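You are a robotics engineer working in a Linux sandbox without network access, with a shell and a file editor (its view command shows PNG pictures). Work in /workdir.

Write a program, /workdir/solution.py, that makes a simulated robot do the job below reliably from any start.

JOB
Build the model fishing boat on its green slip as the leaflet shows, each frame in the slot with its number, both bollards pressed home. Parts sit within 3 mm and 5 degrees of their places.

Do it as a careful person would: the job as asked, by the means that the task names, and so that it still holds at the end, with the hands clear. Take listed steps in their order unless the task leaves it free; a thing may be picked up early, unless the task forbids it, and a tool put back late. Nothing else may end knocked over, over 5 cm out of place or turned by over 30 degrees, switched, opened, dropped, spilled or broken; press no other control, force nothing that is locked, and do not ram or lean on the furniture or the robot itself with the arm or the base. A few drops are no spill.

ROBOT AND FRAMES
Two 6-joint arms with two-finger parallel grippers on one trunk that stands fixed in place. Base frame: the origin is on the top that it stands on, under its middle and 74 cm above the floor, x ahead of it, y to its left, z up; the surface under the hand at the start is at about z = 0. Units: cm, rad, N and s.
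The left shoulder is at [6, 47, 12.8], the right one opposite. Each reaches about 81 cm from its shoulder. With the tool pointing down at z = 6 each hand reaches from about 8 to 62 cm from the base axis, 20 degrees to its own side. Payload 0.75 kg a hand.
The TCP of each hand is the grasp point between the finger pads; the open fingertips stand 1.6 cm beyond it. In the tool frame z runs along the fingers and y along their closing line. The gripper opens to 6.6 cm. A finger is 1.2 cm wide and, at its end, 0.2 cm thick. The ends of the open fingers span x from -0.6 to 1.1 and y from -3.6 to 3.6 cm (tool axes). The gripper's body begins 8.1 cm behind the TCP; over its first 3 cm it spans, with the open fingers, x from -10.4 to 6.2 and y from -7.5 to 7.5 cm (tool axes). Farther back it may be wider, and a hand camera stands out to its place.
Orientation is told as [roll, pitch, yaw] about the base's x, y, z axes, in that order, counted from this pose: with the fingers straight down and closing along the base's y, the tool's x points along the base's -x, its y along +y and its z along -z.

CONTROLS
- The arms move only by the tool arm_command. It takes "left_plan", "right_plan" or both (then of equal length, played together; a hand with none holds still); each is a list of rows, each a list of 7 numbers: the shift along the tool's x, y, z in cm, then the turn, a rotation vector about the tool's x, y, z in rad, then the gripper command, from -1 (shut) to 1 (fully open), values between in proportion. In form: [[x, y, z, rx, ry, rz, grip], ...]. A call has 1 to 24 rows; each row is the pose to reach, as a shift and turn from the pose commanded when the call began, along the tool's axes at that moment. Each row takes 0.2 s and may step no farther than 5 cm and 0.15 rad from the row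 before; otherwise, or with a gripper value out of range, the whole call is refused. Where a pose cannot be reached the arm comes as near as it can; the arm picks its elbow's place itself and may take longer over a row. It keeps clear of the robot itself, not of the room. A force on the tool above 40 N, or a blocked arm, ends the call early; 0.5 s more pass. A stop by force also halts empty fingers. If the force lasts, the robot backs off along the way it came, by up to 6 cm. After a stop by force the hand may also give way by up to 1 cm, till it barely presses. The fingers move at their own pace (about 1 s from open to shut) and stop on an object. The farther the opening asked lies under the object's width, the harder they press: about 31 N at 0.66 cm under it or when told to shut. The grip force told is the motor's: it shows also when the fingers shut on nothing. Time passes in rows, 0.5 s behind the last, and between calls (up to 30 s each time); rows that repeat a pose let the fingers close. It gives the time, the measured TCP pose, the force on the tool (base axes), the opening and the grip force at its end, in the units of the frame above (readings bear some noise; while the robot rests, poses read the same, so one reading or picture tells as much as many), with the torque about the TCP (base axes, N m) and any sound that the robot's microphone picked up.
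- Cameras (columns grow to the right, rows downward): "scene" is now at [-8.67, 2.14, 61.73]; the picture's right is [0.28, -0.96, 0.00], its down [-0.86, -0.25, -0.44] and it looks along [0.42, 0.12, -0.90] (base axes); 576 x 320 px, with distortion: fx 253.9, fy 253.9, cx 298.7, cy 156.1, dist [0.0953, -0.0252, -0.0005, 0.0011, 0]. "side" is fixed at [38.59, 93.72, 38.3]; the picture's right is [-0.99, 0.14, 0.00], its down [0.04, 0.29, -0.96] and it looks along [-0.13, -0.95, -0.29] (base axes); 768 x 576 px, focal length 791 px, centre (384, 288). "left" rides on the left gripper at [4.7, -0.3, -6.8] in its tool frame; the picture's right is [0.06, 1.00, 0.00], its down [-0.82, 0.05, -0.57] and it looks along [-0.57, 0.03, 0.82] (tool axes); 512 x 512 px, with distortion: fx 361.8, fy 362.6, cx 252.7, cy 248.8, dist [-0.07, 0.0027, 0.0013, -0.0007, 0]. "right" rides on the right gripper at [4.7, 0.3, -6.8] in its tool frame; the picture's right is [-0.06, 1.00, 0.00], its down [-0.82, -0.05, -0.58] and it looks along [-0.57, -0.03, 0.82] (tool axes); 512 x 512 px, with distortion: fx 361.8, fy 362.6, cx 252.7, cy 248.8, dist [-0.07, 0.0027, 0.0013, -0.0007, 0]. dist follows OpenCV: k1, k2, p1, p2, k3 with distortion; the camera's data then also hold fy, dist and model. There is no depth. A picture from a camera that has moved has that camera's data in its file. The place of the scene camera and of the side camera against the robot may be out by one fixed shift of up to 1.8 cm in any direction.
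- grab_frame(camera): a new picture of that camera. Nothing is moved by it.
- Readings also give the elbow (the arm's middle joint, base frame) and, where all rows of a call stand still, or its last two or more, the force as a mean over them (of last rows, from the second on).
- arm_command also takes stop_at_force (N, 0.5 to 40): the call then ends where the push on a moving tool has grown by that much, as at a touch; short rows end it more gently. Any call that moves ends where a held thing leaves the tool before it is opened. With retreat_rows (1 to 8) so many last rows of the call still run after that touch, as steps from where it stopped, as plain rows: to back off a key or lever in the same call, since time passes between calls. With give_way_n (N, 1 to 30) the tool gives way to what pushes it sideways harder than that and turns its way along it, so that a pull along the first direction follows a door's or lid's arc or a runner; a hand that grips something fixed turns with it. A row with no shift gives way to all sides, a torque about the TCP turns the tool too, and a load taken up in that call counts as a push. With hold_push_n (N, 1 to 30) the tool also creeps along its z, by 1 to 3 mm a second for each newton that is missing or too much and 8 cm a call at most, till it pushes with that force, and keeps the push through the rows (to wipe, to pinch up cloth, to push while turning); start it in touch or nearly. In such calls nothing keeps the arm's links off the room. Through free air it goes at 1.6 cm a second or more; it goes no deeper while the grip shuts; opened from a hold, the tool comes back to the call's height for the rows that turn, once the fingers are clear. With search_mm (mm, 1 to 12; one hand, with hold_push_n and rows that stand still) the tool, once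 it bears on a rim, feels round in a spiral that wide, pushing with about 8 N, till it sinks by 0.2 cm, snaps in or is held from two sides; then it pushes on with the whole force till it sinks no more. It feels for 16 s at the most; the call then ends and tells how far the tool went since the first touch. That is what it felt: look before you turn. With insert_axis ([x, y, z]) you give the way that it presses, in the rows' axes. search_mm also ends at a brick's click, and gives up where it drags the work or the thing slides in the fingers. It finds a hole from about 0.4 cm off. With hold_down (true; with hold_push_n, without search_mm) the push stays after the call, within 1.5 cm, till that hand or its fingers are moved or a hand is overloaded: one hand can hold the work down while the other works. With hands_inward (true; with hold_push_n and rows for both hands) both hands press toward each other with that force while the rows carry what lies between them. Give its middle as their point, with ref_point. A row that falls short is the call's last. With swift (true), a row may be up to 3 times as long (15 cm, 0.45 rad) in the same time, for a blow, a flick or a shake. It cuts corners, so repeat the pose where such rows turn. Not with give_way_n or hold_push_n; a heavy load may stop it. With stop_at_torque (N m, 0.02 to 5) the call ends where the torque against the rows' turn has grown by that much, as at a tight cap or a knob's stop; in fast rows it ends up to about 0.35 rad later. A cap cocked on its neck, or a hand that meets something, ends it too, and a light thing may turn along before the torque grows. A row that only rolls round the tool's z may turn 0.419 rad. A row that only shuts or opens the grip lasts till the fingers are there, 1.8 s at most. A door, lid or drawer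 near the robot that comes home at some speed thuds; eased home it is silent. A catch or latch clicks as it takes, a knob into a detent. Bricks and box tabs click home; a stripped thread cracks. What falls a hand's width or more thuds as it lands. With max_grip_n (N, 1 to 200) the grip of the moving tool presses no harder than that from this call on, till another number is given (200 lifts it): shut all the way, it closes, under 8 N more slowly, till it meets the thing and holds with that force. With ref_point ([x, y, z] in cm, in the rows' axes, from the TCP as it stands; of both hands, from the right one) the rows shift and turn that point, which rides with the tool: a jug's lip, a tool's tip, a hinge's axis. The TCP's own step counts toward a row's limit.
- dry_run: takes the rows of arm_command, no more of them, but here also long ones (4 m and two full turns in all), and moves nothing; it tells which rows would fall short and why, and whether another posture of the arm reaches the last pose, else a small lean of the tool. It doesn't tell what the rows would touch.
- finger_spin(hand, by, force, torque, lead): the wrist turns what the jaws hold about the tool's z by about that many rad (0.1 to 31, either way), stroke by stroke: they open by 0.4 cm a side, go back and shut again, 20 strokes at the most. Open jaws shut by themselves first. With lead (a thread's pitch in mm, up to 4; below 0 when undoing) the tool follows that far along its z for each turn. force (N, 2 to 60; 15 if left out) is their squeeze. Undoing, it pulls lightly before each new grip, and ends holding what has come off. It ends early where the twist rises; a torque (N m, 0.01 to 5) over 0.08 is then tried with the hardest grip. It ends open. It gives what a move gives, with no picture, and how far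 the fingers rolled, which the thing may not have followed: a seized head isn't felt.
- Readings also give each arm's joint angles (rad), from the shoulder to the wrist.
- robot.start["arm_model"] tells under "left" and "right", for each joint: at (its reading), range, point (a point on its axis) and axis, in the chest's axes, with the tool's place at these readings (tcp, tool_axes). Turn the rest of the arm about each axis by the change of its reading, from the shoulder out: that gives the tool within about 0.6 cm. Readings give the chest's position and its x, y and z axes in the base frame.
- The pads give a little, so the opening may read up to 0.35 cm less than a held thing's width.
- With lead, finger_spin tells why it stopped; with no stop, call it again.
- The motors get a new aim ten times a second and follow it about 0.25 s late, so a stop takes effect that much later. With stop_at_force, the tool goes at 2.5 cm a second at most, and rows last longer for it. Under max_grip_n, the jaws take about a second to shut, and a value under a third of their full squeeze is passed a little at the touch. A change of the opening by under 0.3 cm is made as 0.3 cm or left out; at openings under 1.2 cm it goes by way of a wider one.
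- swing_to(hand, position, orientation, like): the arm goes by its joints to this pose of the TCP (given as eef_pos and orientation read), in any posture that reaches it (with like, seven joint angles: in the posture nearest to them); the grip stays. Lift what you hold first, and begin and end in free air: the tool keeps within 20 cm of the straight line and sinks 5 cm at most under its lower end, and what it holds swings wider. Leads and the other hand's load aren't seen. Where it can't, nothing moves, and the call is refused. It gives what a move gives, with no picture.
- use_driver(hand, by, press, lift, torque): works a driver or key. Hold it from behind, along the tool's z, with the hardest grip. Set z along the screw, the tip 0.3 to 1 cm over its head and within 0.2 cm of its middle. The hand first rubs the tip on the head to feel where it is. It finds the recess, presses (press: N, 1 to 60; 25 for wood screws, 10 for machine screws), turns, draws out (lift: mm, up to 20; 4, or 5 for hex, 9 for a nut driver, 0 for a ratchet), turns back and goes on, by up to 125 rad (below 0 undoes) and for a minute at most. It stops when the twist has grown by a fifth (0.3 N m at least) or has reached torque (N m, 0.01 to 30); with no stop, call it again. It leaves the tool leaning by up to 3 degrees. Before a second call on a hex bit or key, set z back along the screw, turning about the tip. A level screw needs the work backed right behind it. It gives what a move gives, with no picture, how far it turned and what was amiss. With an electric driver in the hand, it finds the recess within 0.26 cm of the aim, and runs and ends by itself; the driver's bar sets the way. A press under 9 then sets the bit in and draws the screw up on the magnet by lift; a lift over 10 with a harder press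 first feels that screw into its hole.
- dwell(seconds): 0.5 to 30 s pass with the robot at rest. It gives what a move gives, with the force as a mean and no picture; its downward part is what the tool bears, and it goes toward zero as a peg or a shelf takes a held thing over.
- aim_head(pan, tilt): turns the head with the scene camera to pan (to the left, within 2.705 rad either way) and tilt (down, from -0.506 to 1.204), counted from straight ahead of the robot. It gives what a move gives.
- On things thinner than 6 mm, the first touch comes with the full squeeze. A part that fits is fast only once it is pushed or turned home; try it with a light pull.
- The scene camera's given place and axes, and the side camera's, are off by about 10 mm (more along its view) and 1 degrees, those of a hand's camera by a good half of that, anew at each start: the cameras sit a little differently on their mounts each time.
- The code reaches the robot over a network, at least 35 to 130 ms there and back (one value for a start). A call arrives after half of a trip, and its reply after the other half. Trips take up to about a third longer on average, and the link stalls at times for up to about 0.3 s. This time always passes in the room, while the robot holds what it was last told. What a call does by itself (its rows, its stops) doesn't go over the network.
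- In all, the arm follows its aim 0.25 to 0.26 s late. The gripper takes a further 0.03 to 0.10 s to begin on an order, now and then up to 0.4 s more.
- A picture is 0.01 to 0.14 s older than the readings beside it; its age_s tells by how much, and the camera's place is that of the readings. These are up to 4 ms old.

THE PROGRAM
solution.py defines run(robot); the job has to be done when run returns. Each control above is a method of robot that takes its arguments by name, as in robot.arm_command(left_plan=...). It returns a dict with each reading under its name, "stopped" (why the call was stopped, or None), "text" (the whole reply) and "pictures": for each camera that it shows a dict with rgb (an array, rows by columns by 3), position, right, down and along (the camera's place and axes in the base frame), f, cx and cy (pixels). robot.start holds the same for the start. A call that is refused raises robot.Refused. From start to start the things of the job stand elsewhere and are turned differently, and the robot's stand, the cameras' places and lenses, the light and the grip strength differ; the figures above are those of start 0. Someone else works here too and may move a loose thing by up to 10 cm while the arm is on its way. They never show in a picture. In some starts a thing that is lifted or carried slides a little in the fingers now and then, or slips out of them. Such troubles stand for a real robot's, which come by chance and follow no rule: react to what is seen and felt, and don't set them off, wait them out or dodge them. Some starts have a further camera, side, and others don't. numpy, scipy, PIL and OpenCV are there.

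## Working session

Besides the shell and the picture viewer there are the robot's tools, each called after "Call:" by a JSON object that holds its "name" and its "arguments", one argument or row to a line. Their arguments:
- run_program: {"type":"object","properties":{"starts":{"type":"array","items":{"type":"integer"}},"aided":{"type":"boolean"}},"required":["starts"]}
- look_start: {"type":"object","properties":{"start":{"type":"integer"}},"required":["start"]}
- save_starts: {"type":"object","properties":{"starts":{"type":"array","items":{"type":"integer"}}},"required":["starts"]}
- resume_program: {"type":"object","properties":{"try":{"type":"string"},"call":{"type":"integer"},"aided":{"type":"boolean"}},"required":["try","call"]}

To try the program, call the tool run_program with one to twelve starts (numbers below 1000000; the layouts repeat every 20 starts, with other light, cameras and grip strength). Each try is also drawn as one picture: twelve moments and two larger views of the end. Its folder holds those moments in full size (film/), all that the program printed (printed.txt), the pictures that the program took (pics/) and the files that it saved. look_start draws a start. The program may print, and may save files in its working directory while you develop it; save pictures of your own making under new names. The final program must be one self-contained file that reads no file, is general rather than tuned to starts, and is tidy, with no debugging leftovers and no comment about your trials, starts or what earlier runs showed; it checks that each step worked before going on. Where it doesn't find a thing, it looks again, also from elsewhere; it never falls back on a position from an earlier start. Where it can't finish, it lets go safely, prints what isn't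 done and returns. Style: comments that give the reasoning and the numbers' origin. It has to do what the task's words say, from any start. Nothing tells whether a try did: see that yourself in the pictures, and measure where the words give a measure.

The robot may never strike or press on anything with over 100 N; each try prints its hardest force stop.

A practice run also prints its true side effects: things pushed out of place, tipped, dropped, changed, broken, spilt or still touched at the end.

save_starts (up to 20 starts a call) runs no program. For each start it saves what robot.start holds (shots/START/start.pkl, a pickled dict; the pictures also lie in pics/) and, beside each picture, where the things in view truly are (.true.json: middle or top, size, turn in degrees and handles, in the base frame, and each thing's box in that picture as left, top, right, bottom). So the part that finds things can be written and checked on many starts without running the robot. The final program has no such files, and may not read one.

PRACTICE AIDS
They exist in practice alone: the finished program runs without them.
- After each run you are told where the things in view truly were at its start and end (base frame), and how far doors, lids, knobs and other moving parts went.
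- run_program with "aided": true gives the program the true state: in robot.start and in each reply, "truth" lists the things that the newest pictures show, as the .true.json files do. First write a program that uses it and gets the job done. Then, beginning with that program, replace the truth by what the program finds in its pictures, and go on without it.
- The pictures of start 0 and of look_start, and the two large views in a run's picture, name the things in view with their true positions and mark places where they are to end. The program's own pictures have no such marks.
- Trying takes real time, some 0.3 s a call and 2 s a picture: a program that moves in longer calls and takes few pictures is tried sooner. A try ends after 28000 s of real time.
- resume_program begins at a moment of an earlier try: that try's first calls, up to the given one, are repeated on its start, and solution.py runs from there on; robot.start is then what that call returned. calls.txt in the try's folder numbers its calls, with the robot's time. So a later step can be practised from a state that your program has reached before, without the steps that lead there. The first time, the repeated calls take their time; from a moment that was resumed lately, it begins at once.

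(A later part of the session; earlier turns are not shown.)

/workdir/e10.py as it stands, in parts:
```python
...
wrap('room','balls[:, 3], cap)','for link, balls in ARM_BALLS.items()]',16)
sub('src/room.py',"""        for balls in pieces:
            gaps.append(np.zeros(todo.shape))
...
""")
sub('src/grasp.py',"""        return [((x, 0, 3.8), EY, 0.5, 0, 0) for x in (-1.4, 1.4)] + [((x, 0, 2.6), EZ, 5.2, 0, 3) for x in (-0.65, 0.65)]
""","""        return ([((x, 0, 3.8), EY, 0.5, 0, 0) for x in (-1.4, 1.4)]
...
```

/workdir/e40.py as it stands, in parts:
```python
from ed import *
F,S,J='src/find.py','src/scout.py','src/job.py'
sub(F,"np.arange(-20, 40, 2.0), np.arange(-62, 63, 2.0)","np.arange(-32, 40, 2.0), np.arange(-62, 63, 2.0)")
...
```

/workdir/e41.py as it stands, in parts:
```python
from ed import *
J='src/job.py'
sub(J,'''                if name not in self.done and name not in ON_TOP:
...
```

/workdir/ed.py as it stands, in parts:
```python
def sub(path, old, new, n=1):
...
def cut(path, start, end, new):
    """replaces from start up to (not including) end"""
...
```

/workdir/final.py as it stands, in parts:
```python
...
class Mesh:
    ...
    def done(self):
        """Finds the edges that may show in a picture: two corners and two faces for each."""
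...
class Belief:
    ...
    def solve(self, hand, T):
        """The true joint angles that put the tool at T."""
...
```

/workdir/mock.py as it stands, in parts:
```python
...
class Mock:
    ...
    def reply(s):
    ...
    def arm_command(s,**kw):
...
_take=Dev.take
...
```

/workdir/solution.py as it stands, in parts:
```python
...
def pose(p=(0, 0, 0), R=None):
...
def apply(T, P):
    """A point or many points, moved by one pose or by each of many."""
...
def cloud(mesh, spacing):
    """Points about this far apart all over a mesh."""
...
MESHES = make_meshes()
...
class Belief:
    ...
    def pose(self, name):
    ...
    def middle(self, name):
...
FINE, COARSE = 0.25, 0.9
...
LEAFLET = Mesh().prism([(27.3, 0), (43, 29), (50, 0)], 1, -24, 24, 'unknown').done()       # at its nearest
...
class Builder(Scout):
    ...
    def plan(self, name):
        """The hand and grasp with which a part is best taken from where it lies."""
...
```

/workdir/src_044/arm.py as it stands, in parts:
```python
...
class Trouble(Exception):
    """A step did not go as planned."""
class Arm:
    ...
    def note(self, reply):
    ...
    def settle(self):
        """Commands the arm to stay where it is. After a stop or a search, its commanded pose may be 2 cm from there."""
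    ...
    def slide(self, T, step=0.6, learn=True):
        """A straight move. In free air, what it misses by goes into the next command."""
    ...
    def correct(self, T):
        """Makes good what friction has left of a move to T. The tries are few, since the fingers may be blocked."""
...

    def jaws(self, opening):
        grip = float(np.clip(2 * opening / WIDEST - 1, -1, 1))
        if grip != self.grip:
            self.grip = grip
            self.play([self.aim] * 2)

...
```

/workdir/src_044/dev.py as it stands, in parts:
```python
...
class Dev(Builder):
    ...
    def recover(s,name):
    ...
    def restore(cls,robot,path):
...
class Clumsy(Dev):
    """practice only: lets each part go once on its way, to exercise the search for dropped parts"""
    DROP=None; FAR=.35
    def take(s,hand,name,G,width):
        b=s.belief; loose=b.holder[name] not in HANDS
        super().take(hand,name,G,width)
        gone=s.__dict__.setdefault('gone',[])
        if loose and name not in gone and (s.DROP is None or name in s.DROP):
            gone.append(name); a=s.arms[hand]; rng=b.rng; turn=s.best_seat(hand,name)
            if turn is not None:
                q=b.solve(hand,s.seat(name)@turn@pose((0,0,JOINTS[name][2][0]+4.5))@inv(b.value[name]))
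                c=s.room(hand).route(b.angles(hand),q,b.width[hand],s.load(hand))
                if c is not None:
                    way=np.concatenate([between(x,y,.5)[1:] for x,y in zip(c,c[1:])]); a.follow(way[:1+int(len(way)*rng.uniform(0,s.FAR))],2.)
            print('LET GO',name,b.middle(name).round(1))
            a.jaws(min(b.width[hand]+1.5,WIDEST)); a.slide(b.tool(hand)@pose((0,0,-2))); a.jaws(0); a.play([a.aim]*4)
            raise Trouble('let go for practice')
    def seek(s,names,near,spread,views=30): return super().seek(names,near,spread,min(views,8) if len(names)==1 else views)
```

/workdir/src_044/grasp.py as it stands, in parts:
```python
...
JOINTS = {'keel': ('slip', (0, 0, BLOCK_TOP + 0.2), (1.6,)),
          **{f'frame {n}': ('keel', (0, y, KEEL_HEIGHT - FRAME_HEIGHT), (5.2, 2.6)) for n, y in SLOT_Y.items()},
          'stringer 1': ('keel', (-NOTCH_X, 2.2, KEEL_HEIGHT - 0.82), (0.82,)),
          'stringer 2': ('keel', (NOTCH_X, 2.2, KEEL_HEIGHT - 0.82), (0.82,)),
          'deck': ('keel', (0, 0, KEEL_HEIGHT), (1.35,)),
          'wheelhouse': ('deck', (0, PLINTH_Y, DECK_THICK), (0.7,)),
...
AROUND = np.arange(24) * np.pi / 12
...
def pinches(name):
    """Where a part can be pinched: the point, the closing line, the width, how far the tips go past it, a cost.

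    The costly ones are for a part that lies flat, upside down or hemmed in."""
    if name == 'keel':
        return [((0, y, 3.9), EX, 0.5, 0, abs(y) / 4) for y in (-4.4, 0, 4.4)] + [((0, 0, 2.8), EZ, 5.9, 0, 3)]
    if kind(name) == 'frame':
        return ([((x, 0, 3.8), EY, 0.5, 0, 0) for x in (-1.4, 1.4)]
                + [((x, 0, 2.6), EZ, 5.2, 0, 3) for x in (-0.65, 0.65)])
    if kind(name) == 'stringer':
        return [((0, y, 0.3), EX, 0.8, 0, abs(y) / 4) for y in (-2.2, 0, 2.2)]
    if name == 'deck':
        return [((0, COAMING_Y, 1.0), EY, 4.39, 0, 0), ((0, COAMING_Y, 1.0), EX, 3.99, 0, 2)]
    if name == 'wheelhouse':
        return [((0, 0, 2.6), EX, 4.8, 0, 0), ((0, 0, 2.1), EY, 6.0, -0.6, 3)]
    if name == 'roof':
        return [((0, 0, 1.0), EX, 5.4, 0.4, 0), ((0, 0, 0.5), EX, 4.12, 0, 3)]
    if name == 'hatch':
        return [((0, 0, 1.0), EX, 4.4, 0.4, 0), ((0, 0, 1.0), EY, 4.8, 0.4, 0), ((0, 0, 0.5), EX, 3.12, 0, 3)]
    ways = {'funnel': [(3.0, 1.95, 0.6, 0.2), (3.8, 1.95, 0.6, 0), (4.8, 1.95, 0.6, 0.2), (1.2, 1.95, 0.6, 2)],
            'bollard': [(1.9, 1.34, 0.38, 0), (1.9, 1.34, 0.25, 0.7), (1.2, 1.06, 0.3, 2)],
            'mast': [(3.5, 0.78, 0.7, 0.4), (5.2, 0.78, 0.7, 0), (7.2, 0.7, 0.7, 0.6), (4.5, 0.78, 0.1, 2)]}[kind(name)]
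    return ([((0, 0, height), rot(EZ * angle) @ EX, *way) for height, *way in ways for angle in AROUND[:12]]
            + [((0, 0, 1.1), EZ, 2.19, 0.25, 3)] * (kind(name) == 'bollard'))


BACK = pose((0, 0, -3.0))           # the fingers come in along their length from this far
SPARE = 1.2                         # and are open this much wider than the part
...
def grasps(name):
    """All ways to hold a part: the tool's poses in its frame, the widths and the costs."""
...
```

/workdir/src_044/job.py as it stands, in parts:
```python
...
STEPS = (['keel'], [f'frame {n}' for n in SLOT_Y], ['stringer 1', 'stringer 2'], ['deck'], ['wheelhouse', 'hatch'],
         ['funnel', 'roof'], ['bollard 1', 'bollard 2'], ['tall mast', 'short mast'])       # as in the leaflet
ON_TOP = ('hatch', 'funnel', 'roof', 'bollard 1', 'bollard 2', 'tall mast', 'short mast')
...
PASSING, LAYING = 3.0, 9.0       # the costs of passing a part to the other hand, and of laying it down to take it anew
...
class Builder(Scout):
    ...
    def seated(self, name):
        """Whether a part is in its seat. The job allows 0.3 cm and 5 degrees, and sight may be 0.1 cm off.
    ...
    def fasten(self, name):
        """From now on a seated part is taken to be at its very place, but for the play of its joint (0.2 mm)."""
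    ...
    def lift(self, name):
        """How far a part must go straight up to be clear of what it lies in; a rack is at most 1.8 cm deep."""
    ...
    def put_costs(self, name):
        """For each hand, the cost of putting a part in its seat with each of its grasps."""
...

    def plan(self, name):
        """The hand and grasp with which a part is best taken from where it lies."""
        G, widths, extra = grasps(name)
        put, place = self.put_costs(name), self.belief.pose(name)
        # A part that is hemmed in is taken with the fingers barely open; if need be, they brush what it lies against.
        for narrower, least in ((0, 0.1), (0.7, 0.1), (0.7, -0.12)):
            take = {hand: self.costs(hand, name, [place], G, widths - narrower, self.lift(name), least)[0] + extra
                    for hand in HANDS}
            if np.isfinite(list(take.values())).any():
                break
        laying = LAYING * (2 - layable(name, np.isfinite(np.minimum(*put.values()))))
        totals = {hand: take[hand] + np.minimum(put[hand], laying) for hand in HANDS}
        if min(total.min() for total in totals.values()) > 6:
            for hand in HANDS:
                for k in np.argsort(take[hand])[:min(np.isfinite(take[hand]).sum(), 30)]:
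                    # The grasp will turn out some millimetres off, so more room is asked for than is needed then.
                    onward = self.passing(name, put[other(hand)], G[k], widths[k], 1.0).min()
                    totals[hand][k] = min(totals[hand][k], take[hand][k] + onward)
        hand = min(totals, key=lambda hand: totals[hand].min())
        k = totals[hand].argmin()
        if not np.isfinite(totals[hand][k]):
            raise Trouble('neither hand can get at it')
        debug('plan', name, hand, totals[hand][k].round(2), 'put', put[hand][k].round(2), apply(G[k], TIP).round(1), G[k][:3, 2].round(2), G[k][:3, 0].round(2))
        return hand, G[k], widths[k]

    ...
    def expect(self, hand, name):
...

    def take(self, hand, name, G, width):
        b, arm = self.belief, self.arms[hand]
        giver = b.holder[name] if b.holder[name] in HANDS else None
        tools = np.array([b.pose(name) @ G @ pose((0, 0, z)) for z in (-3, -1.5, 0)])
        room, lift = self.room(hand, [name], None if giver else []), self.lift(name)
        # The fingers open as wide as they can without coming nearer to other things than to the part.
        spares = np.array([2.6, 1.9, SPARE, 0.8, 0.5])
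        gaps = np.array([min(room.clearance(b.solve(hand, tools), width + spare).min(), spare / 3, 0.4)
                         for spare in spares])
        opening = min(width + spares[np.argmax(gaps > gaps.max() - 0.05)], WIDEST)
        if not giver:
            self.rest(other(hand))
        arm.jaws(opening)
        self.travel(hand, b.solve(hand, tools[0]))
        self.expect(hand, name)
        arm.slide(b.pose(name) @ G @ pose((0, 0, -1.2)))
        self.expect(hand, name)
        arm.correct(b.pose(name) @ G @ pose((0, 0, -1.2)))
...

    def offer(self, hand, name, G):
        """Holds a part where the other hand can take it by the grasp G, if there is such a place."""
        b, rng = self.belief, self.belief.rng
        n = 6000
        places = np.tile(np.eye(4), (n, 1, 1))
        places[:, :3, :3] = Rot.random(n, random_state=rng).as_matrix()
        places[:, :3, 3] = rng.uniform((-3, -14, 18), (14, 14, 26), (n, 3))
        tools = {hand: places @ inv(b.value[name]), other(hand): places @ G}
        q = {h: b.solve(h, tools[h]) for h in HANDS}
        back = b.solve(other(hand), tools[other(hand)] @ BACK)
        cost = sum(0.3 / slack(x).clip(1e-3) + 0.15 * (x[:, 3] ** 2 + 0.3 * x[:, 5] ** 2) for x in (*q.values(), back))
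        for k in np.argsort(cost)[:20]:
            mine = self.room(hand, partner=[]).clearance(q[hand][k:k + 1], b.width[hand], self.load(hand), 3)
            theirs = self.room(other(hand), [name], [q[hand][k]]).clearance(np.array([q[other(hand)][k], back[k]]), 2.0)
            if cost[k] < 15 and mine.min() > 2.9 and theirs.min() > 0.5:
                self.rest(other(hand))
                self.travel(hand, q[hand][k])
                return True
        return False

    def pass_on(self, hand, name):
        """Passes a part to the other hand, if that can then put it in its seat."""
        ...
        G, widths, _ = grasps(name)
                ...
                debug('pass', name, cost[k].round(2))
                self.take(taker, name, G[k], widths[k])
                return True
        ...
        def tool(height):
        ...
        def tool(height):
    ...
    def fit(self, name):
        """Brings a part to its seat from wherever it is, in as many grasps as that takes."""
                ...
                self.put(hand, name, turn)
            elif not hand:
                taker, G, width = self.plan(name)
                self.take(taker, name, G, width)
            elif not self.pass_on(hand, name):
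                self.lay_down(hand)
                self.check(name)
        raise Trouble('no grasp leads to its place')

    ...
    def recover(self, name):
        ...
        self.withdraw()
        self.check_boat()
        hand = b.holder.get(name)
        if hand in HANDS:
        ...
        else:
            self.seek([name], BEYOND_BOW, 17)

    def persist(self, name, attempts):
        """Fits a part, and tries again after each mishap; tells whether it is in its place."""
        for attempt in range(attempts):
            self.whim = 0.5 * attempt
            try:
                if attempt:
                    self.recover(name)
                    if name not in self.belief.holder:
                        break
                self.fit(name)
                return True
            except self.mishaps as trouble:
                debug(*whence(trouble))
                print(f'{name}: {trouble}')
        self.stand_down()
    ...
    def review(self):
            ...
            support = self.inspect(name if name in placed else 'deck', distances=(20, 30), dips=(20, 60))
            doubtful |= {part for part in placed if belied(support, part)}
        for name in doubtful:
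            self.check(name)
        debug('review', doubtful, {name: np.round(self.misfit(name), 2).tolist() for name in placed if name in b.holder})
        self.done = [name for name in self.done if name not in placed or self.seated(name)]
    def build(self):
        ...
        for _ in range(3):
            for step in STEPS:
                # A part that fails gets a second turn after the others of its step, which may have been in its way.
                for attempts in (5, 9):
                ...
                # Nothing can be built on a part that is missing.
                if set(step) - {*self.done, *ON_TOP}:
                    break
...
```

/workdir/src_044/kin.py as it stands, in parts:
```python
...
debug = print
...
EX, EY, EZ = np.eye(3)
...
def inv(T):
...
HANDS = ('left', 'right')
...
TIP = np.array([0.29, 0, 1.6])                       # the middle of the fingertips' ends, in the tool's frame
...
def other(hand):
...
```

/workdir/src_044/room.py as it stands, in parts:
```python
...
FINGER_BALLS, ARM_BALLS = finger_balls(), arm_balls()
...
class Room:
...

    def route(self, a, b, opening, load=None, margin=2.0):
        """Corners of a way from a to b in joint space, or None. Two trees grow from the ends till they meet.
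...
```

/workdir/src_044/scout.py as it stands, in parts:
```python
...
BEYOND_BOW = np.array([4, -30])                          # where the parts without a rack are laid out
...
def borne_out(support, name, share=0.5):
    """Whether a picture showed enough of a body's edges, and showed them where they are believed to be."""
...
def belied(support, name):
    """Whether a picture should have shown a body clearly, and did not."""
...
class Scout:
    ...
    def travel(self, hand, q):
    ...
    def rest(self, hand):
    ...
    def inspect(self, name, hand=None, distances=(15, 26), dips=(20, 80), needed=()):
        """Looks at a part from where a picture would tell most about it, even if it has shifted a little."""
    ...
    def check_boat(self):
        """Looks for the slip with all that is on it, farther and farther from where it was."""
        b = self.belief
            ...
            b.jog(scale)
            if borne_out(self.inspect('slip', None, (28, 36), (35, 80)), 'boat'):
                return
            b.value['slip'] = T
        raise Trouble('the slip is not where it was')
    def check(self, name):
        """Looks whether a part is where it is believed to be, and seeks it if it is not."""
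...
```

View /workdir/v/a.png

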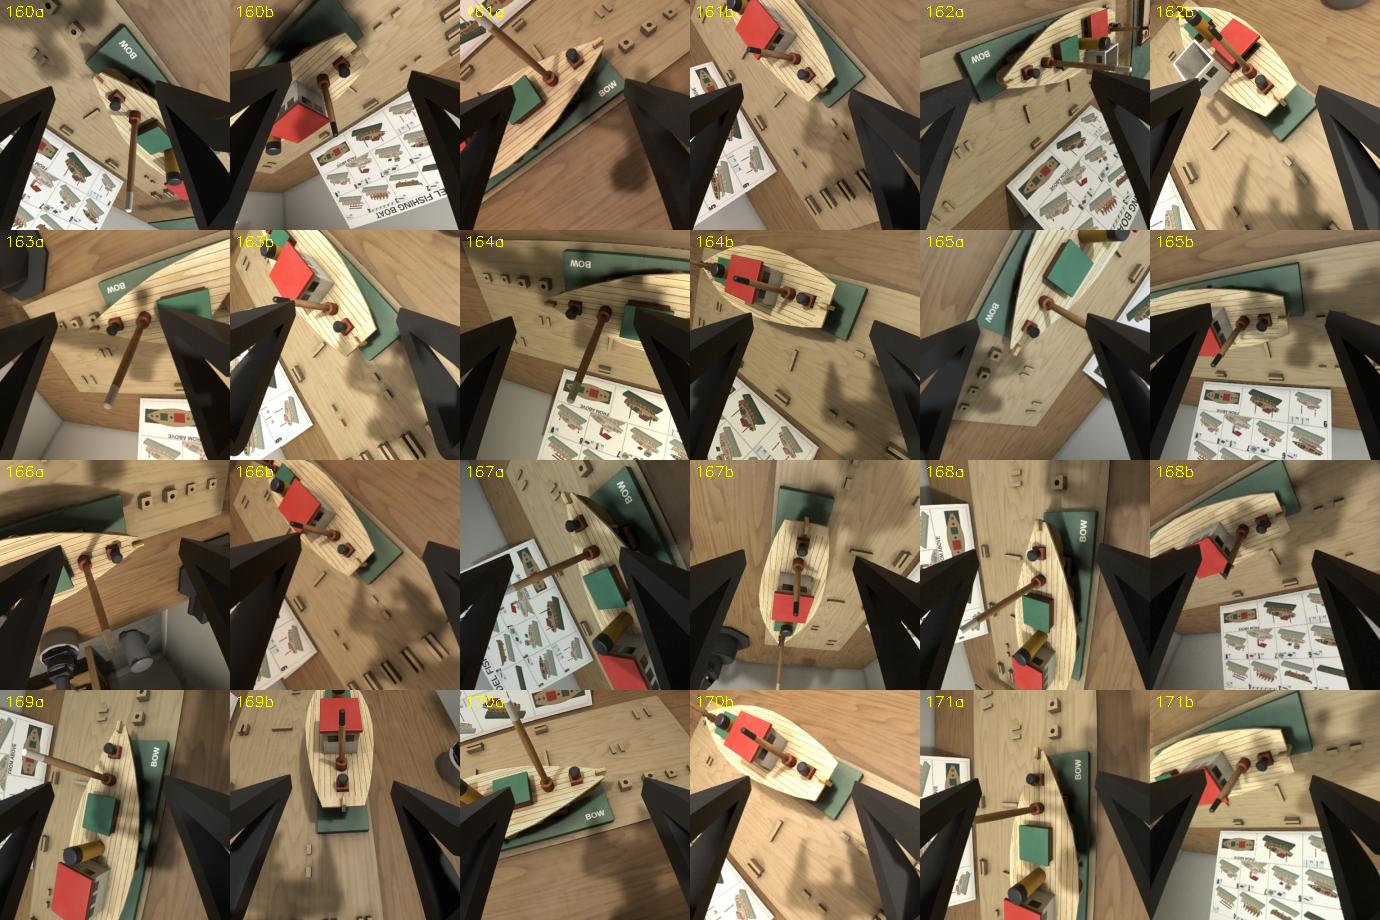

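```bash
cd /workdir && mkdir -p keep162 && cp runs/044_start162/pics/{9[0-5]*}*.png keep162/ 2>/dev/null; rm -rf runs/044_start16[013-9]/pics runs/044_start17*/pics; for d in runs/043_start*; do echo == $d; grep -A3 "neither hand" $d/printed.txt | grep "CHECKPOINT\|neither" | paste - - | cut -c1-120; ls $d | head -8; du -sh $d/o $d/pics; done; ls -la runs/043_start147/ck_trouble5.pkl; cat mock.py | head -60
```

```text
== runs/043_start147
frame 2: neither hand can get at it	CHECKPOINT trouble4 call 255
frame 2: neither hand can get at it	CHECKPOINT trouble5 call 265
frame 2: neither hand can get at it	CHECKPOINT trouble6 call 274
frame 2: neither hand can get at it	CHECKPOINT frame2 call 289
stringer 1: neither hand can get at it	CHECKPOINT trouble12 call 730
stringer 1: neither hand can get at it	CHECKPOINT trouble13 call 739
stringer 1: neither hand can get at it	CHECKPOINT trouble14 call 748
stringer 1: neither hand can get at it	CHECKPOINT stringer1 call 762
calls.txt
ck_bollard1.pkl
ck_bollard2.pkl
ck_deck.pkl
ck_found.pkl
ck_frame1.pkl
ck_frame2.pkl
ck_frame3.pkl
157M	runs/043_start147/o
== runs/043_start157
stringer 1: neither hand can get at it	CHECKPOINT trouble10 call 873
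stringer 1: neither hand can get at it	CHECKPOINT trouble11 call 881
stringer 1: neither hand can get at it	CHECKPOINT trouble12 call 889
stringer 1: neither hand can get at it	CHECKPOINT stringer1 call 902
stringer 2: neither hand can get at it	CHECKPOINT trouble14 call 940
stringer 2: neither hand can get at it	CHECKPOINT trouble15 call 948
stringer 2: neither hand can get at it	CHECKPOINT trouble16 call 956
stringer 2: neither hand can get at it	CHECKPOINT stringer2 call 969
calls.txt
ck_deck.pkl
ck_found.pkl
ck_frame1.pkl
ck_frame2.pkl
ck_frame3.pkl
ck_frame4.pkl
ck_frame5.pkl
180M	runs/043_start157/o
-rw-r--r-- 1 agent agent 8118308 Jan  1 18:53 runs/043_start147/ck_trouble5.pkl
"""runs solution.py against a kinematic stand-in, to catch slips in the code and test the planning"""
import os,sys; os.environ['OMP_NUM_THREADS']='1'; os.environ['OPENBLAS_NUM_THREADS']='1'
from dv import *
import dev
from dev import *
class Mock:
    class Refused(Exception): pass
    def __init__(s,k):
        s.start=pickle.load(open(f'/workdir/shots/{k}/start.pkl','rb')); s.T={h:fk(h,joints(s.start,h)) for h in HANDS}; s.w={h:6.6 for h in HANDS}; s.k=k; s.calls=0; s.rows=0
    def follow(s,h,T):
        q=ik(h,T); q=q-Arm.SAG*Belief.load(h,q); p=s.__dict__.setdefault('q',{}); p[h]=p.get(h,q).clip(q-Arm.DRAG,q+Arm.DRAG); return p[h]
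    def reply(s):
        r=dict(s.start); s.calls+=1
        for h in HANDS:
            q=s.follow(h,s.T[h]); r[h+'_joint angles']=np.insert(q,2,0); r[h+'_width']=s.w[h]; r[h+'_eef_pos']=fk(h,q)[:3,3]
        return r
    def swing_to(s,hand,position,orientation,like): s.T[hand]=fk(hand,np.delete(like,2)); return s.reply()
    def arm_command(s,**kw):
        for h in HANDS:
            if h+'_plan' in kw:
                R=np.array(kw[h+'_plan']); assert len(R)<=24; P=np.array([np.eye(4)]+[nudge(r[:6]) for r in R]); D=inv(P[:-1])@P[1:]; s.rows+=len(R)
                assert np.linalg.norm(D[:,:3,3],axis=1).max()<5 and np.linalg.norm(rotvec(D),axis=1).max()<.15
                [s.follow(h,s.T[h]@p) for p in P]; s.T[h]=s.T[h]@P[-1]; s.w[h]=(R[-1,6]+1)*3.3 if R[-1,6]>-1 else getattr(s,'expect',.4)
        return s.reply()
    def aim_head(s,**kw): return s.reply()
    def dwell(s,**kw): return s.reply()
    def grab_frame(s,camera): return s.start
def look(s,hand):
    b=s.belief; b.cov=b.foresee(s.lens[hand],hand,b.angles(hand)).cov; w,V=np.linalg.eigh((b.cov+b.cov.T)/2); b.cov=(V*w.clip(1e-14))@V.T; s.k+=1
    return {n:(1.,100) for n in list(b.holder)+['board','boat']+[f'{h} finger {x}' for h in HANDS for x in '+-']}
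Dev.shoot=look
_take=Dev.take
def take(s,hand,name,G,width):
    s.robot._r.expect=width-.1; return _take(s,hand,name,G,width)
Dev.take=take
_put=Dev.put
def put(s,hand,name,turn):
    _put(s,hand,name,turn); s.belief.value[name]=pose(JOINTS[name][1])@turn
Dev.put=put
NM={'white wheelhouse':'wheelhouse','wheelhouse roof':'roof','hatch cover':'hatch','boat funnel':'funnel'}
BOLL={0:((-2.6,-29.9),(-6.5,-27)),1:((-1,-30),(-9.4,-16.8)),2:((-6.3,-22.1),(-6.5,-25.6)),3:((-4.6,-43.8),(-6.6,-13.5)),4:((-4.3,-21.7),(-1.3,-30)),8:((-8.6,-26),(-8.7,-14.9)),11:((-5.3,-42.5),(-9.5,-21.5)),13:((-7.3,-14.6),(-7.2,-20.7)),18:((1.7,-35),(-2.5,-25.4)),19:((-3,-25.5),(-1.4,-32))}
def seek(s,names,near,spread):
    k=s.robot._r.k; things=json.load(open(f'/workdir/shots/{k}/pics/000_scene.true.json'))['things']; m=[t for t in things if t['name']=='tall mast'][0]['centre']; org=np.array([m[0]-2,m[1]+22.5,0]); rng=np.random.default_rng(k)
    for t in things:
        n=NM.get(t['name'])
        if n in names:
            R=rot(EZ*np.radians(t['yaw']+90))@rot(EX*np.radians(t['tilt'] if t['tilt']>45 else 0)); s.belief.place(n,pose(np.array(t['centre'])-org,R)@pose(-MESHES[n].centre),.05,.01)
    for i in (1,2):
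        if f'bollard {i}' in names:
            xy=BOLL[k][i-1] if k in BOLL else rng.uniform((-10,-42),(-7,-14)); s.belief.place(f'bollard {i}',pose((*xy,.9*(xy[0]>-5.5 and xy[1]>-42)),rot(EZ*rng.uniform(0,6.3)))@resting('bollard 1')[0],.05,.01)
Dev.seek=seek
_restore=Dev.restore.__func__
def restore(cls,robot,path):
    s=_restore(cls,robot,path)
    for h in HANDS: robot.T[h]=fk(h,s.arms[h].aim); robot.w[h]=s.belief.width[h]
    return s
Dev.restore=classmethod(restore)
if __name__=='__main__':
    os.makedirs('/tmp/m',exist_ok=True); import runpy; f=runpy.run_path('/workdir/solution.py')['run']; os.chdir('/tmp/m')
    for k in sys.argv[1:]:du: cannot access 'runs/043_start147/pics': No such file or directory
du: cannot access 'runs/043_start157/pics': No such file or directory
```

```bash
cd /workdir && du -sh . && cmp solution.py final_044.py && diff -rq src src_044; cat > h1.py <<'E'
"""draws saved states in which no grasp fitted, and tries the planner on them"""
import sys; sys.path.insert(0,'/workdir/src')
from dev import *
class R:
    start=None
    class Refused(Exception): pass
CASES=[('043_start147','trouble5','frame 2'),('043_start147','trouble13','stringer 1'),('043_start157','trouble11','stringer 1'),('043_start157','trouble15','stringer 2')]
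def load(k):
    run,ck,name=CASES[k]; s=Dev.restore(R,f'/workdir/runs/{run}/ck_{ck}.pkl'); s.whim=0; return s,name
def draw(s,name,extra=(),size=14):
    """three orthographic views of the clouds round a part"""
    b=s.belief; c=b.middle(name); size=max(size,MESHES[name].radius+4); ims=[]
    sets=[(apply(b.pose(n),cloud(MESHES[n],FINE)),(0,0,255) if n==name else (150,150,150)) for n in ['board',*b.holder]]
    sets.append((cloud(LEAFLET,COARSE),(255,150,0)))
    sets+=list(extra); sets.sort(key=lambda x:x[1]!=(150,150,150))
    for a,u,d in ((1,0,2),(1,2,0),(0,2,1)):
        im=np.full((400,400,3),255,np.uint8)
        for P,col in sets:
            Q=P-c; Q=Q[(np.abs(Q)<size).all(1)]
            if col==(150,150,150) and d==2: Q=Q[Q[:,2]+c[2]>1.0]; Q=Q[np.argsort(Q[:,2])]; col=(230-(Q[:,2:]+c[2])*14).clip(0,255)*np.ones(3)
            im[(200-Q[:,u]*199/size).astype(int),(200-Q[:,a]*199/size).astype(int)]=col
        ims.append(im)
    return np.hstack(ims)
if __name__=='__main__':
    rows=[]
    for k in range(len(CASES)):
        s,name=load(k); b=s.belief
        print(name,b.middle(name).round(1),b.pose(name)[:3,:3].round(2).tolist())
        try: s.plan(name)
        except Trouble as e: print(e)
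        rows.append(draw(s,name))
    cv2.imwrite('/workdir/v/a.png',np.vstack(rows))
E
python h1.py
```

```text
1.8G	.
frame 2 [14.9 34.5  2.6] [[-0.09, -0.0, 1.0], [-1.0, -0.0, -0.09], [0.0, -1.0, -0.0]]
neither hand can get at it
stringer 1 [12.4 20.7  2.1] [[0.01, -1.0, -0.01], [-0.01, -0.01, 1.0], [-1.0, -0.01, -0.01]]
neither hand can get at it
stringer 1 [12.1 20.7  2.1] [[-0.01, -1.0, -0.0], [0.02, 0.0, -1.0], [1.0, -0.01, 0.02]]
neither hand can get at it
stringer 2 [12.  20.7  2. ] [[-0.03, -1.0, -0.0], [-0.04, 0.0, -1.0], [1.0, -0.03, -0.04]]
neither hand can get at it
```

View /workdir/v/a.png

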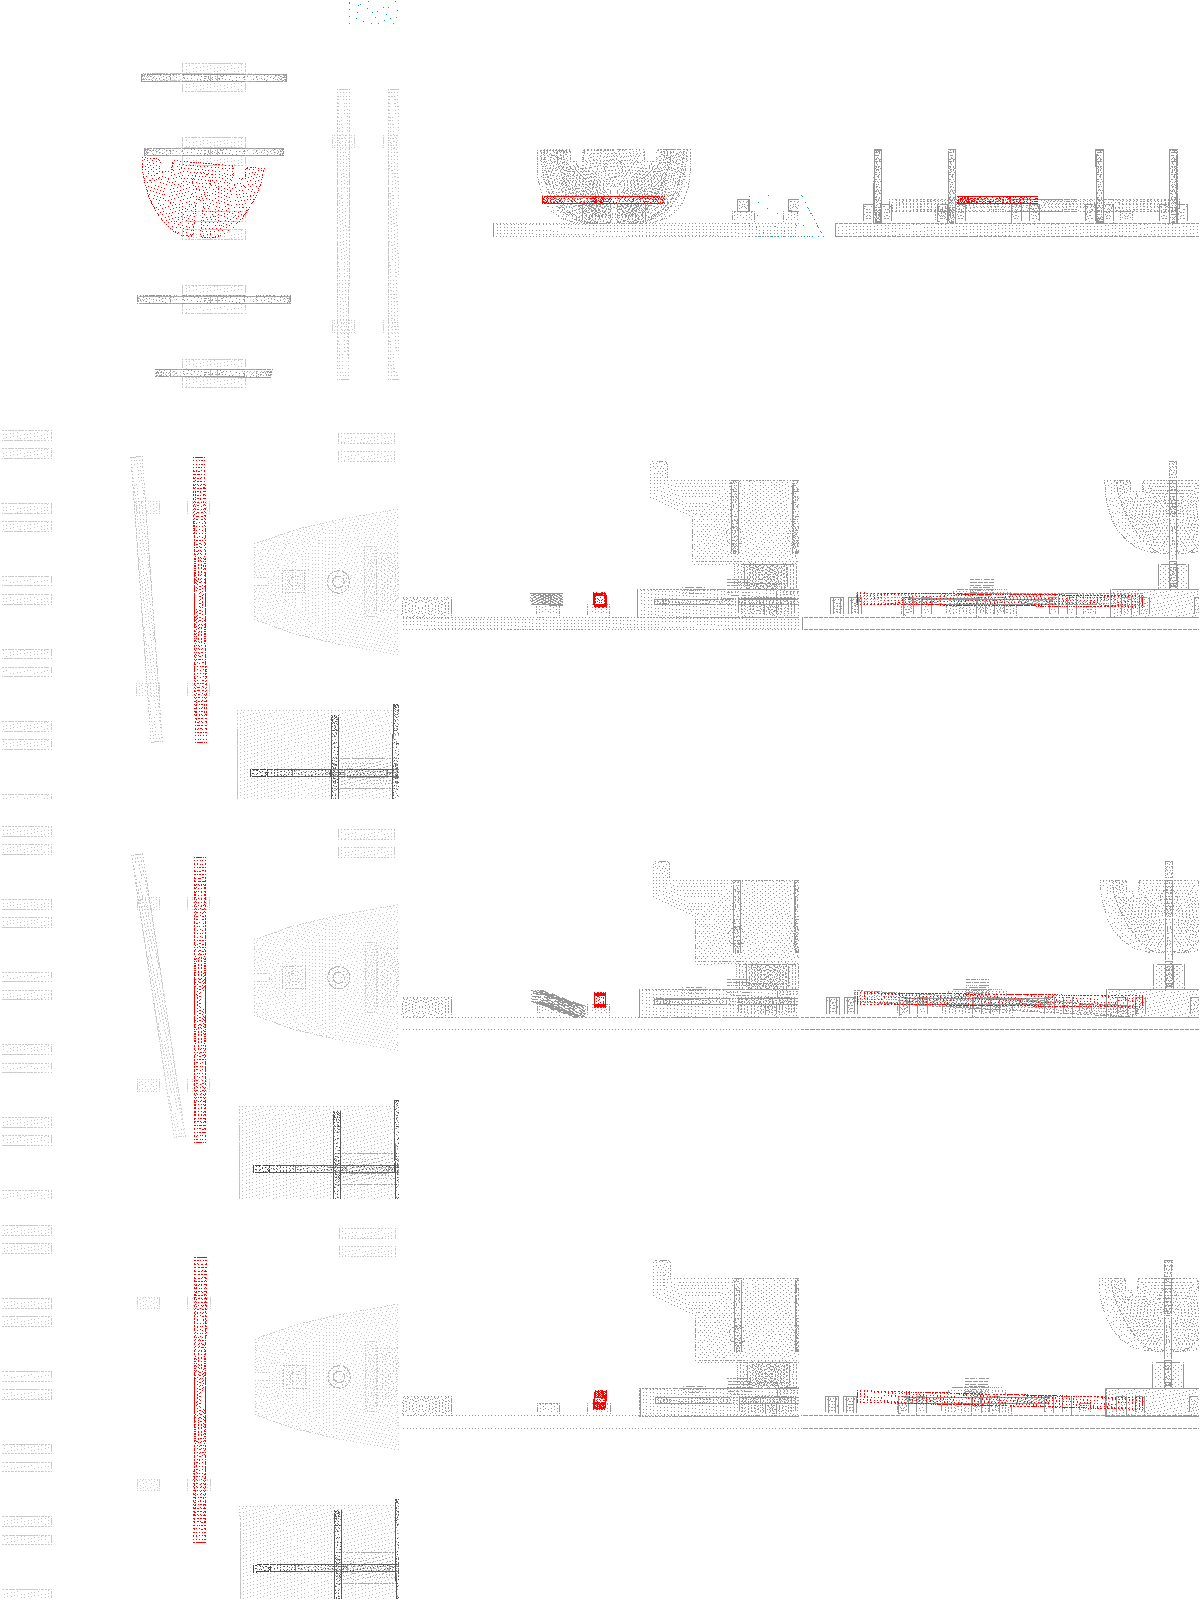

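```bash
cd /workdir && cat ed.py && python - <<'E'
from ed import *
sub('src/room.py','''    def route(self, a, b, opening, load=None, margin=2.0):''','''    def pinched(self, tools, width, opening):
        """For each pose of the tool, whether something else stands between the open fingers and a part of this width."""
        pad = FINGER_BALLS[np.abs(FINGER_BALLS[:, 2] + 0.8) < 2.1, :3] * (1, 0, 1)
        swept = [pad + side * y * EY for y in np.arange(width / 2 + 0.1, opening / 2, 0.2) for side in (1, -1)]
        return np.isfinite(self.fine.query(apply(tools, np.concatenate(swept)), distance_upper_bound=0.12)[0]).any(-1)

    def leeway(self, points, way, farthest):
        """How far (cm) a part with these points can slide this way before it runs into something."""
        steps = np.arange(0, farthest + FINE, FINE)
        # Raised a little, it is clear of what it lies on. What it touches already does not stop it.
        moved = points + 0.3 * EZ + steps[:, None, None] * way
        touching = np.isfinite(self.fine.query(moved, distance_upper_bound=0.17)[0]).sum(1)
        free = np.r_[touching <= 1.5 * touching[0] + 2, False]
        return steps[free.argmin() - 1]

    def route(self, a, b, opening, load=None, margin=2.0):''')
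sub('src/grasp.py','''((0, 0, 0.5), EX, 4.12, 0, 3)]''','''((0, 0, 0.5), EX, 4.12, 0, 3), ((0, 0, 0.6), EZ, 1.2, -1.3, 1)]''')
sub('src/grasp.py','''        return [((0, 0, 1.0), EX, 4.4, 0.4, 0), ((0, 0, 1.0), EY, 4.8, 0.4, 0), ((0, 0, 0.5), EX, 3.12, 0, 3)]''','''        return [((0, 0, 1.0), EX, 4.4, 0.4, 0), ((0, 0, 1.0), EY, 4.8, 0.4, 0), ((0, 0, 0.5), EX, 3.12, 0, 3),
                ((0, 0, 0.6), EZ, 1.2, -0.8, 1)]''')
cut('src/job.py','''    def plan(self, name):''','''        laying = LAYING * (2''','''    def take_costs(self, name, place, narrower=0, least=0.1):
        """For each hand, the cost of taking a part from this place with each of its grasps."""
        G, widths, extra = grasps(name)
        room, extra = self.room('left', [name], []), extra.astype(float)
        for width in np.unique(widths):
            k = np.flatnonzero(widths == width)
            extra[k[room.pinched(place @ G[k], width, width + SPARE - narrower)]] = np.inf
        return {hand: self.costs(hand, name, [place], G, widths - narrower, self.lift(name), least)[0] + extra
                for hand in HANDS}

    def plan(self, name):
        """The hand, grasp and width with which a part is best taken from where it lies, or None."""
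        G, widths, _ = grasps(name)
        # A part that is hemmed in is taken with the fingers barely open; if need be, they brush what it lies against.
        for narrower, least in ((0, 0.1), (0.7, 0.1), (0.7, -0.12)):
            take = self.take_costs(name, self.belief.pose(name), narrower, least)
            if np.isfinite(list(take.values())).any():
                break
        else:
            return None
        put = self.put_costs(name)
''')
sub('src/job.py','''        if not np.isfinite(totals[hand][k]):
            raise Trouble('neither hand can get at it')
''','')
sub('src/job.py','''    def take(self, hand, name, G, width):''','''    def take(self, name, hand, G, width):''')
sub('src/job.py','''self.take(taker, name, G[k], widths[k])''','''self.take(name, taker, G[k], widths[k])''')
sub('src/job.py','''                         for spare in spares])
''','''                         - room.pinched(tools[-1], width, width + spare) for spare in spares])
''')
sub('src/job.py','''            elif not hand:
                taker, G, width = self.plan(name)
                self.take(taker, name, G, width)
''','''            elif not hand:
                grasp = self.plan(name)
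                if grasp:
                    self.take(name, *grasp)
                else:
                    self.drag(name)
''')
sub('src/job.py','''    def offer(self, hand, name, G):''','''    def ways_out(self, name):
        """The shifts by which a part can slide where it lies, best first: short ones after which it can be taken."""
        b, room = self.belief, self.room('left', [name], [])
        place, shifts = b.pose(name), []
        points = apply(place, cloud(MESHES[name], FINE))
        for way in Rot.from_rotvec(np.outer(AROUND[::2] + b.rng.uniform(0, 0.5), EZ)).apply(EX):
            leeway = room.leeway(points, way, 6)
            shifts += [length * way for length in {min(leeway, 2), leeway} if length > 0.9]

        def cost(shift):
            take, length = np.min(list(self.take_costs(name, pose(shift) @ place).values())), np.linalg.norm(shift)
            return take + length if np.isfinite(take) else 100 - length

        return sorted(shifts, key=cost)

    def stroke(self, name, shift):
        """The hand and the pose from which shut fingertips best draw a part along by its top, or None."""
        b, rng, n = self.belief, self.belief.rng, 1500
        points = apply(b.pose(name), cloud(MESHES[name], FINE))
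        beside = cKDTree(points[:, :2]).query_ball_point(points[:, :2], 0.4)
        top = np.array([points[k, 2].max() for k in beside]) < points[:, 2] + 0.2
        # Pressed far from its middle, a part would tip or spin.
        off = np.linalg.norm((points - b.middle(name))[:, :2], axis=1)
        chance = top * np.exp(-off)
        spot, lean = rng.choice(len(points), n, p=chance / chance.sum()), rng.uniform(0, 1, n)
        tools = np.tile(np.eye(4), (n, 1, 1))
        turn, roll = rng.uniform(-np.pi, np.pi, (2, n))
        tools[:, :3, :3] = Rot.from_euler('ZYZ', np.column_stack([turn, np.pi - lean, roll])).as_matrix()
        tools[:, :3, 3] = points[spot] + 0.3 * EZ - tools[:, :3, :3] @ TIP
        along = np.array([pose(share * shift) for share in (0, 0.33, 0.67, 1)])
        costs = np.array([self.costs(hand, name, along, tools, np.full(n, -SPARE), 3 * EZ).max(0) + off[spot]
                          for hand in HANDS])
        which, k = np.unravel_index(costs.argmin(), costs.shape)
        return (HANDS[which], tools[k]) if np.isfinite(costs.min()) else None

    def drag(self, name):
        """Draws a part that is hemmed in toward open ground."""
        b = self.belief
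        for shift in self.ways_out(name):
            stroke = self.stroke(name, shift)
            if stroke:
                break
        else:
            raise Trouble('neither hand can get at it')
        hand, arm, grip = stroke[0], self.arms[stroke[0]], inv(b.pose(name)) @ stroke[1]
        debug('drag', name, hand, shift.round(1), 'at', (apply(stroke[1], TIP) - b.middle(name)).round(1), stroke[1][:3, 2].round(2))
        self.rest(other(hand))
        arm.jaws(0)
        self.travel(hand, b.solve(hand, stroke[1] @ BACK))
        self.expect(hand, name)
        arm.slide(b.pose(name) @ grip)
        arm.correct(b.pose(name) @ grip)
        start = apply(b.tool(hand), TIP)
        arm.wipe(shift)
        debug('dragged', (apply(b.tool(hand), TIP) - start).round(1), arm.reply[hand + '_contact_force'])
        b.value[name] = inv(b.pose(b.holder[name])) @ pose((apply(b.tool(hand), TIP) - start) * (1, 1, 0)) @ b.pose(name)
        arm.slide(pose(3 * EZ) @ b.tool(hand), 0.5, False)
        self.check(name)

    def offer(self, hand, name, G):''')
sub('src/arm.py','''    def jaws(self, opening):''','''    def wipe(self, shift):
        """Touches down and moves by a level shift, pressing lightly all the way."""
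        R = self.belief.tool(self.hand)[:3, :3]
        shares = np.r_[np.zeros(6), np.linspace(0, 1, 18)]
        rows = [[*(share * shift @ R), 0, 0, 0, self.grip] for share in shares]
        self.note(self.robot.arm_command(**{self.hand + '_plan': rows}, hold_push_n=2, insert_axis=(-R[2]).tolist()))
        debug('      wipe', self.reply['stopped'], [l for l in self.reply.get('text', '').split('\\n') if not l.startswith(('left_', 'right_', 'chest', 'head'))])
        self.settle()

    def jaws(self, opening):''')
sub('src/scout.py','''        """Looks for the slip with all that is on it, farther and farther from where it was."""''','''        """Looks for the slip with all that is on it, farther and farther from where it was; tells what is amiss."""''')
sub('src/scout.py','''            if borne_out(self.inspect('slip', None, (28, 36), (35, 80)), 'boat'):
                return
''','''            support = self.inspect('slip', None, (28, 36), (35, 80))
            if borne_out(support, 'boat'):
                return {name for name in support if belied(support, name)}
''')
sub('src/job.py','''        self.check_boat()
        hand = b.holder.get(name)''','''        doubtful = self.check_boat()
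        hand = b.holder.get(name)''')
sub('src/job.py','''            self.seek([name], BEYOND_BOW, 17)

''','''            self.seek([name], BEYOND_BOW, 17)
        self.recheck(doubtful)

    def recheck(self, doubtful):
        """Looks anew at parts on the deck that seemed to be gone. One that has left its seat is to be fitted again."""
        for name in ('wheelhouse', *ON_TOP):
            if name in doubtful and name in self.done:
                self.belief.fast.discard(name)
                self.done.remove(name)
                self.check(name)
                debug('recheck', name, self.seated(name))
                if self.seated(name):
                    self.fasten(name)
                    self.done.append(name)

''')
sub('src/job.py','''                    self.recover(name)
                    if name not in self.belief.holder:
                        break
                self.fit(name)
''','''                    self.recover(name)
                if JOINTS[name][0] not in ('slip', *self.done) or (attempt and name not in self.belief.holder):
                    break
                self.fit(name)
''')
sub('src/job.py','''            doubtful |= {part for part in placed if belied(support, part)}
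        for name in doubtful:
            self.check(name)
''','''            doubtful |= {part for part in support if belied(support, part)}
        self.recheck(doubtful)
''')
sub('src/job.py','''            for step in STEPS:
''','''            for count, step in enumerate(STEPS, 1):
''')
sub('src/job.py','''                if set(step) - {*self.done, *ON_TOP}:''','''                if set().union(*STEPS[:count]) - {*self.done, *ON_TOP}:''')
sub('src/dev.py','''    def take(s,hand,name,G,width):
        b=s.belief; loose=b.holder[name] not in HANDS
        super().take(hand,name,G,width)''','''    def take(s,name,hand,G,width):
        b=s.belief; loose=b.holder[name] not in HANDS
        super().take(name,hand,G,width)''')
sub('src/dev.py','DROP=None; FAR=.35','DROP=None; NEAR=0; FAR=.35')
sub('src/dev.py','rng.uniform(0,s.FAR)','rng.uniform(s.NEAR,s.FAR)')
sub('mock.py','''def take(s,hand,name,G,width):
    s.robot._r.expect=width-.1; return _take(s,hand,name,G,width)''','''def take(s,name,hand,G,width):
    s.robot._r.expect=width-.1; return _take(s,name,hand,G,width)''')
E
grep -n "def plan" -A32 src/job.py | head -60; grep -n "^TIP\|^WIDEST\|def apply" -A3 src/kin.py; grep -n "def resting" -B1 -A28 src/find.py
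```

```text
def sub(path, old, new, n=1):
    s=open(path).read(); assert s.count(old)>=1, (path, old[:60]); assert n==0 or s.count(old)==n, (path, old[:60], s.count(old)); open(path,'w').write(s.replace(old,new))
def cut(path, start, end, new):
    """replaces from start up to (not including) end"""
    s=open(path).read(); assert s.count(start)==1,(path,start,s.count(start)); a=s.index(start); b=s.index(end,a+len(start)) if end else len(s); open(path,'w').write(s[:a]+new+s[b:])
126:    def plan(self, name):
127-        """The hand, grasp and width with which a part is best taken from where it lies, or None."""
128-        G, widths, _ = grasps(name)
129-        # A part that is hemmed in is taken with the fingers barely open; if need be, they brush what it lies against.
130-        for narrower, least in ((0, 0.1), (0.7, 0.1), (0.7, -0.12)):
131-            take = self.take_costs(name, self.belief.pose(name), narrower, least)
132-            if np.isfinite(list(take.values())).any():
133-                break
134-        else:
135-            return None
136-        put = self.put_costs(name)
137-        laying = LAYING * (2 - layable(name, np.isfinite(np.minimum(*put.values()))))
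138-        totals = {hand: take[hand] + np.minimum(put[hand], laying) for hand in HANDS}
139-        if min(total.min() for total in totals.values()) > 6:
140-            for hand in HANDS:
141-                for k in np.argsort(take[hand])[:min(np.isfinite(take[hand]).sum(), 30)]:
142-                    # The grasp will turn out some millimetres off, so more room is asked for than is needed then.
143-                    onward = self.passing(name, put[other(hand)], G[k], widths[k], 1.0).min()
144-                    totals[hand][k] = min(totals[hand][k], take[hand][k] + onward)
145-        hand = min(totals, key=lambda hand: totals[hand].min())
146-        k = totals[hand].argmin()
147-        debug('plan', name, hand, totals[hand][k].round(2), 'put', put[hand][k].round(2), apply(G[k], TIP).round(1), G[k][:3, 2].round(2), G[k][:3, 0].round(2))
148-        return hand, G[k], widths[k]
149-
150-    # Taking
151-
152-    def expect(self, hand, name):
153-        support = self.look(hand)
154-        if belied(support, name):
155-            raise Trouble('it is not where it was')
156-        share, count = support.get('boat', (1, 0))
157-        if share < 0.25 and count > 150:
158-            raise Trouble('the boat is not where it was')
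44:def apply(T, P):
45-    """A point or many points, moved by one pose or by each of many."""
46-    P = np.asarray(P, float)
47-    return P @ T[..., :3, :3].swapaxes(-1, -2) + (T[..., None, :3, 3] if P.ndim > 1 else T[..., :3, 3])
--
84:TIP = np.array([0.29, 0, 1.6])                       # the middle of the fingertips' ends, in the tool's frame
85:WIDEST = 6.6
86-
87-
88-def other(hand):
34-
35:def resting(name):
36-    """The poses in which a part can lie on level ground at the origin, but for a turn about the vertical."""
37-    ups = dict(keel=(EX, -EX), frame=(EY,), stringer=(EZ,), deck=(EZ, -EZ), wheelhouse=(EZ, -EZ, EX, EY),
38-               hatch=(EZ, -EZ), roof=(EZ, -EZ), funnel=(EZ, -EZ, EX), bollard=((1, 0, 0.1), -EZ), mast=(EX,))
39-    return [grounded(MESHES[name], up) for up in ups[kind(name)]]
40-
41-
42-def like_paint(logs, paint):
43-    """How much (0 to 1) log colours look like a paint in more or less light.
44-
45-    Tints hold to about 0.04, except that gloss washes a strong colour out toward the lamp's white."""
46-    own = LOG_COLOUR[paint] - LOG_COLOUR[PAINT['white']]
47-    own = (own - (own @ THIRD)[..., None]).astype(np.float32)
48-    d = logs - LOG_COLOUR[paint].astype(np.float32)
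49-    light = d @ THIRD
50-    tint = d - light[..., None] * SHADE
51-    tint = tint - own * ((tint * own).sum(-1) / ((own * own).sum(-1) + 0.1)).clip(-0.3, 0.1)[..., None]
52-    return np.exp(-0.5 * ((tint * tint).sum(-1) / 0.08 ** 2 + (light / np.where(light > 0, 0.5, 1.2)) ** 2))
53-
54-
55-def coarse(view):
56-    """The depth and the face (or -1) that every fourth pixel of a view shows."""
57-    pixels = np.stack(np.meshgrid(*(np.arange(2, n, 4) for n in view.picture.size)), -1)
58-    return [x.reshape(pixels.shape[:2]) for x in view.cast(view.picture.rays(pixels))[0]]
59-
60-
61-class Colours:
62-    """A picture's log colours as they would be in standard light, taken from the board and the table in it."""
63-
```

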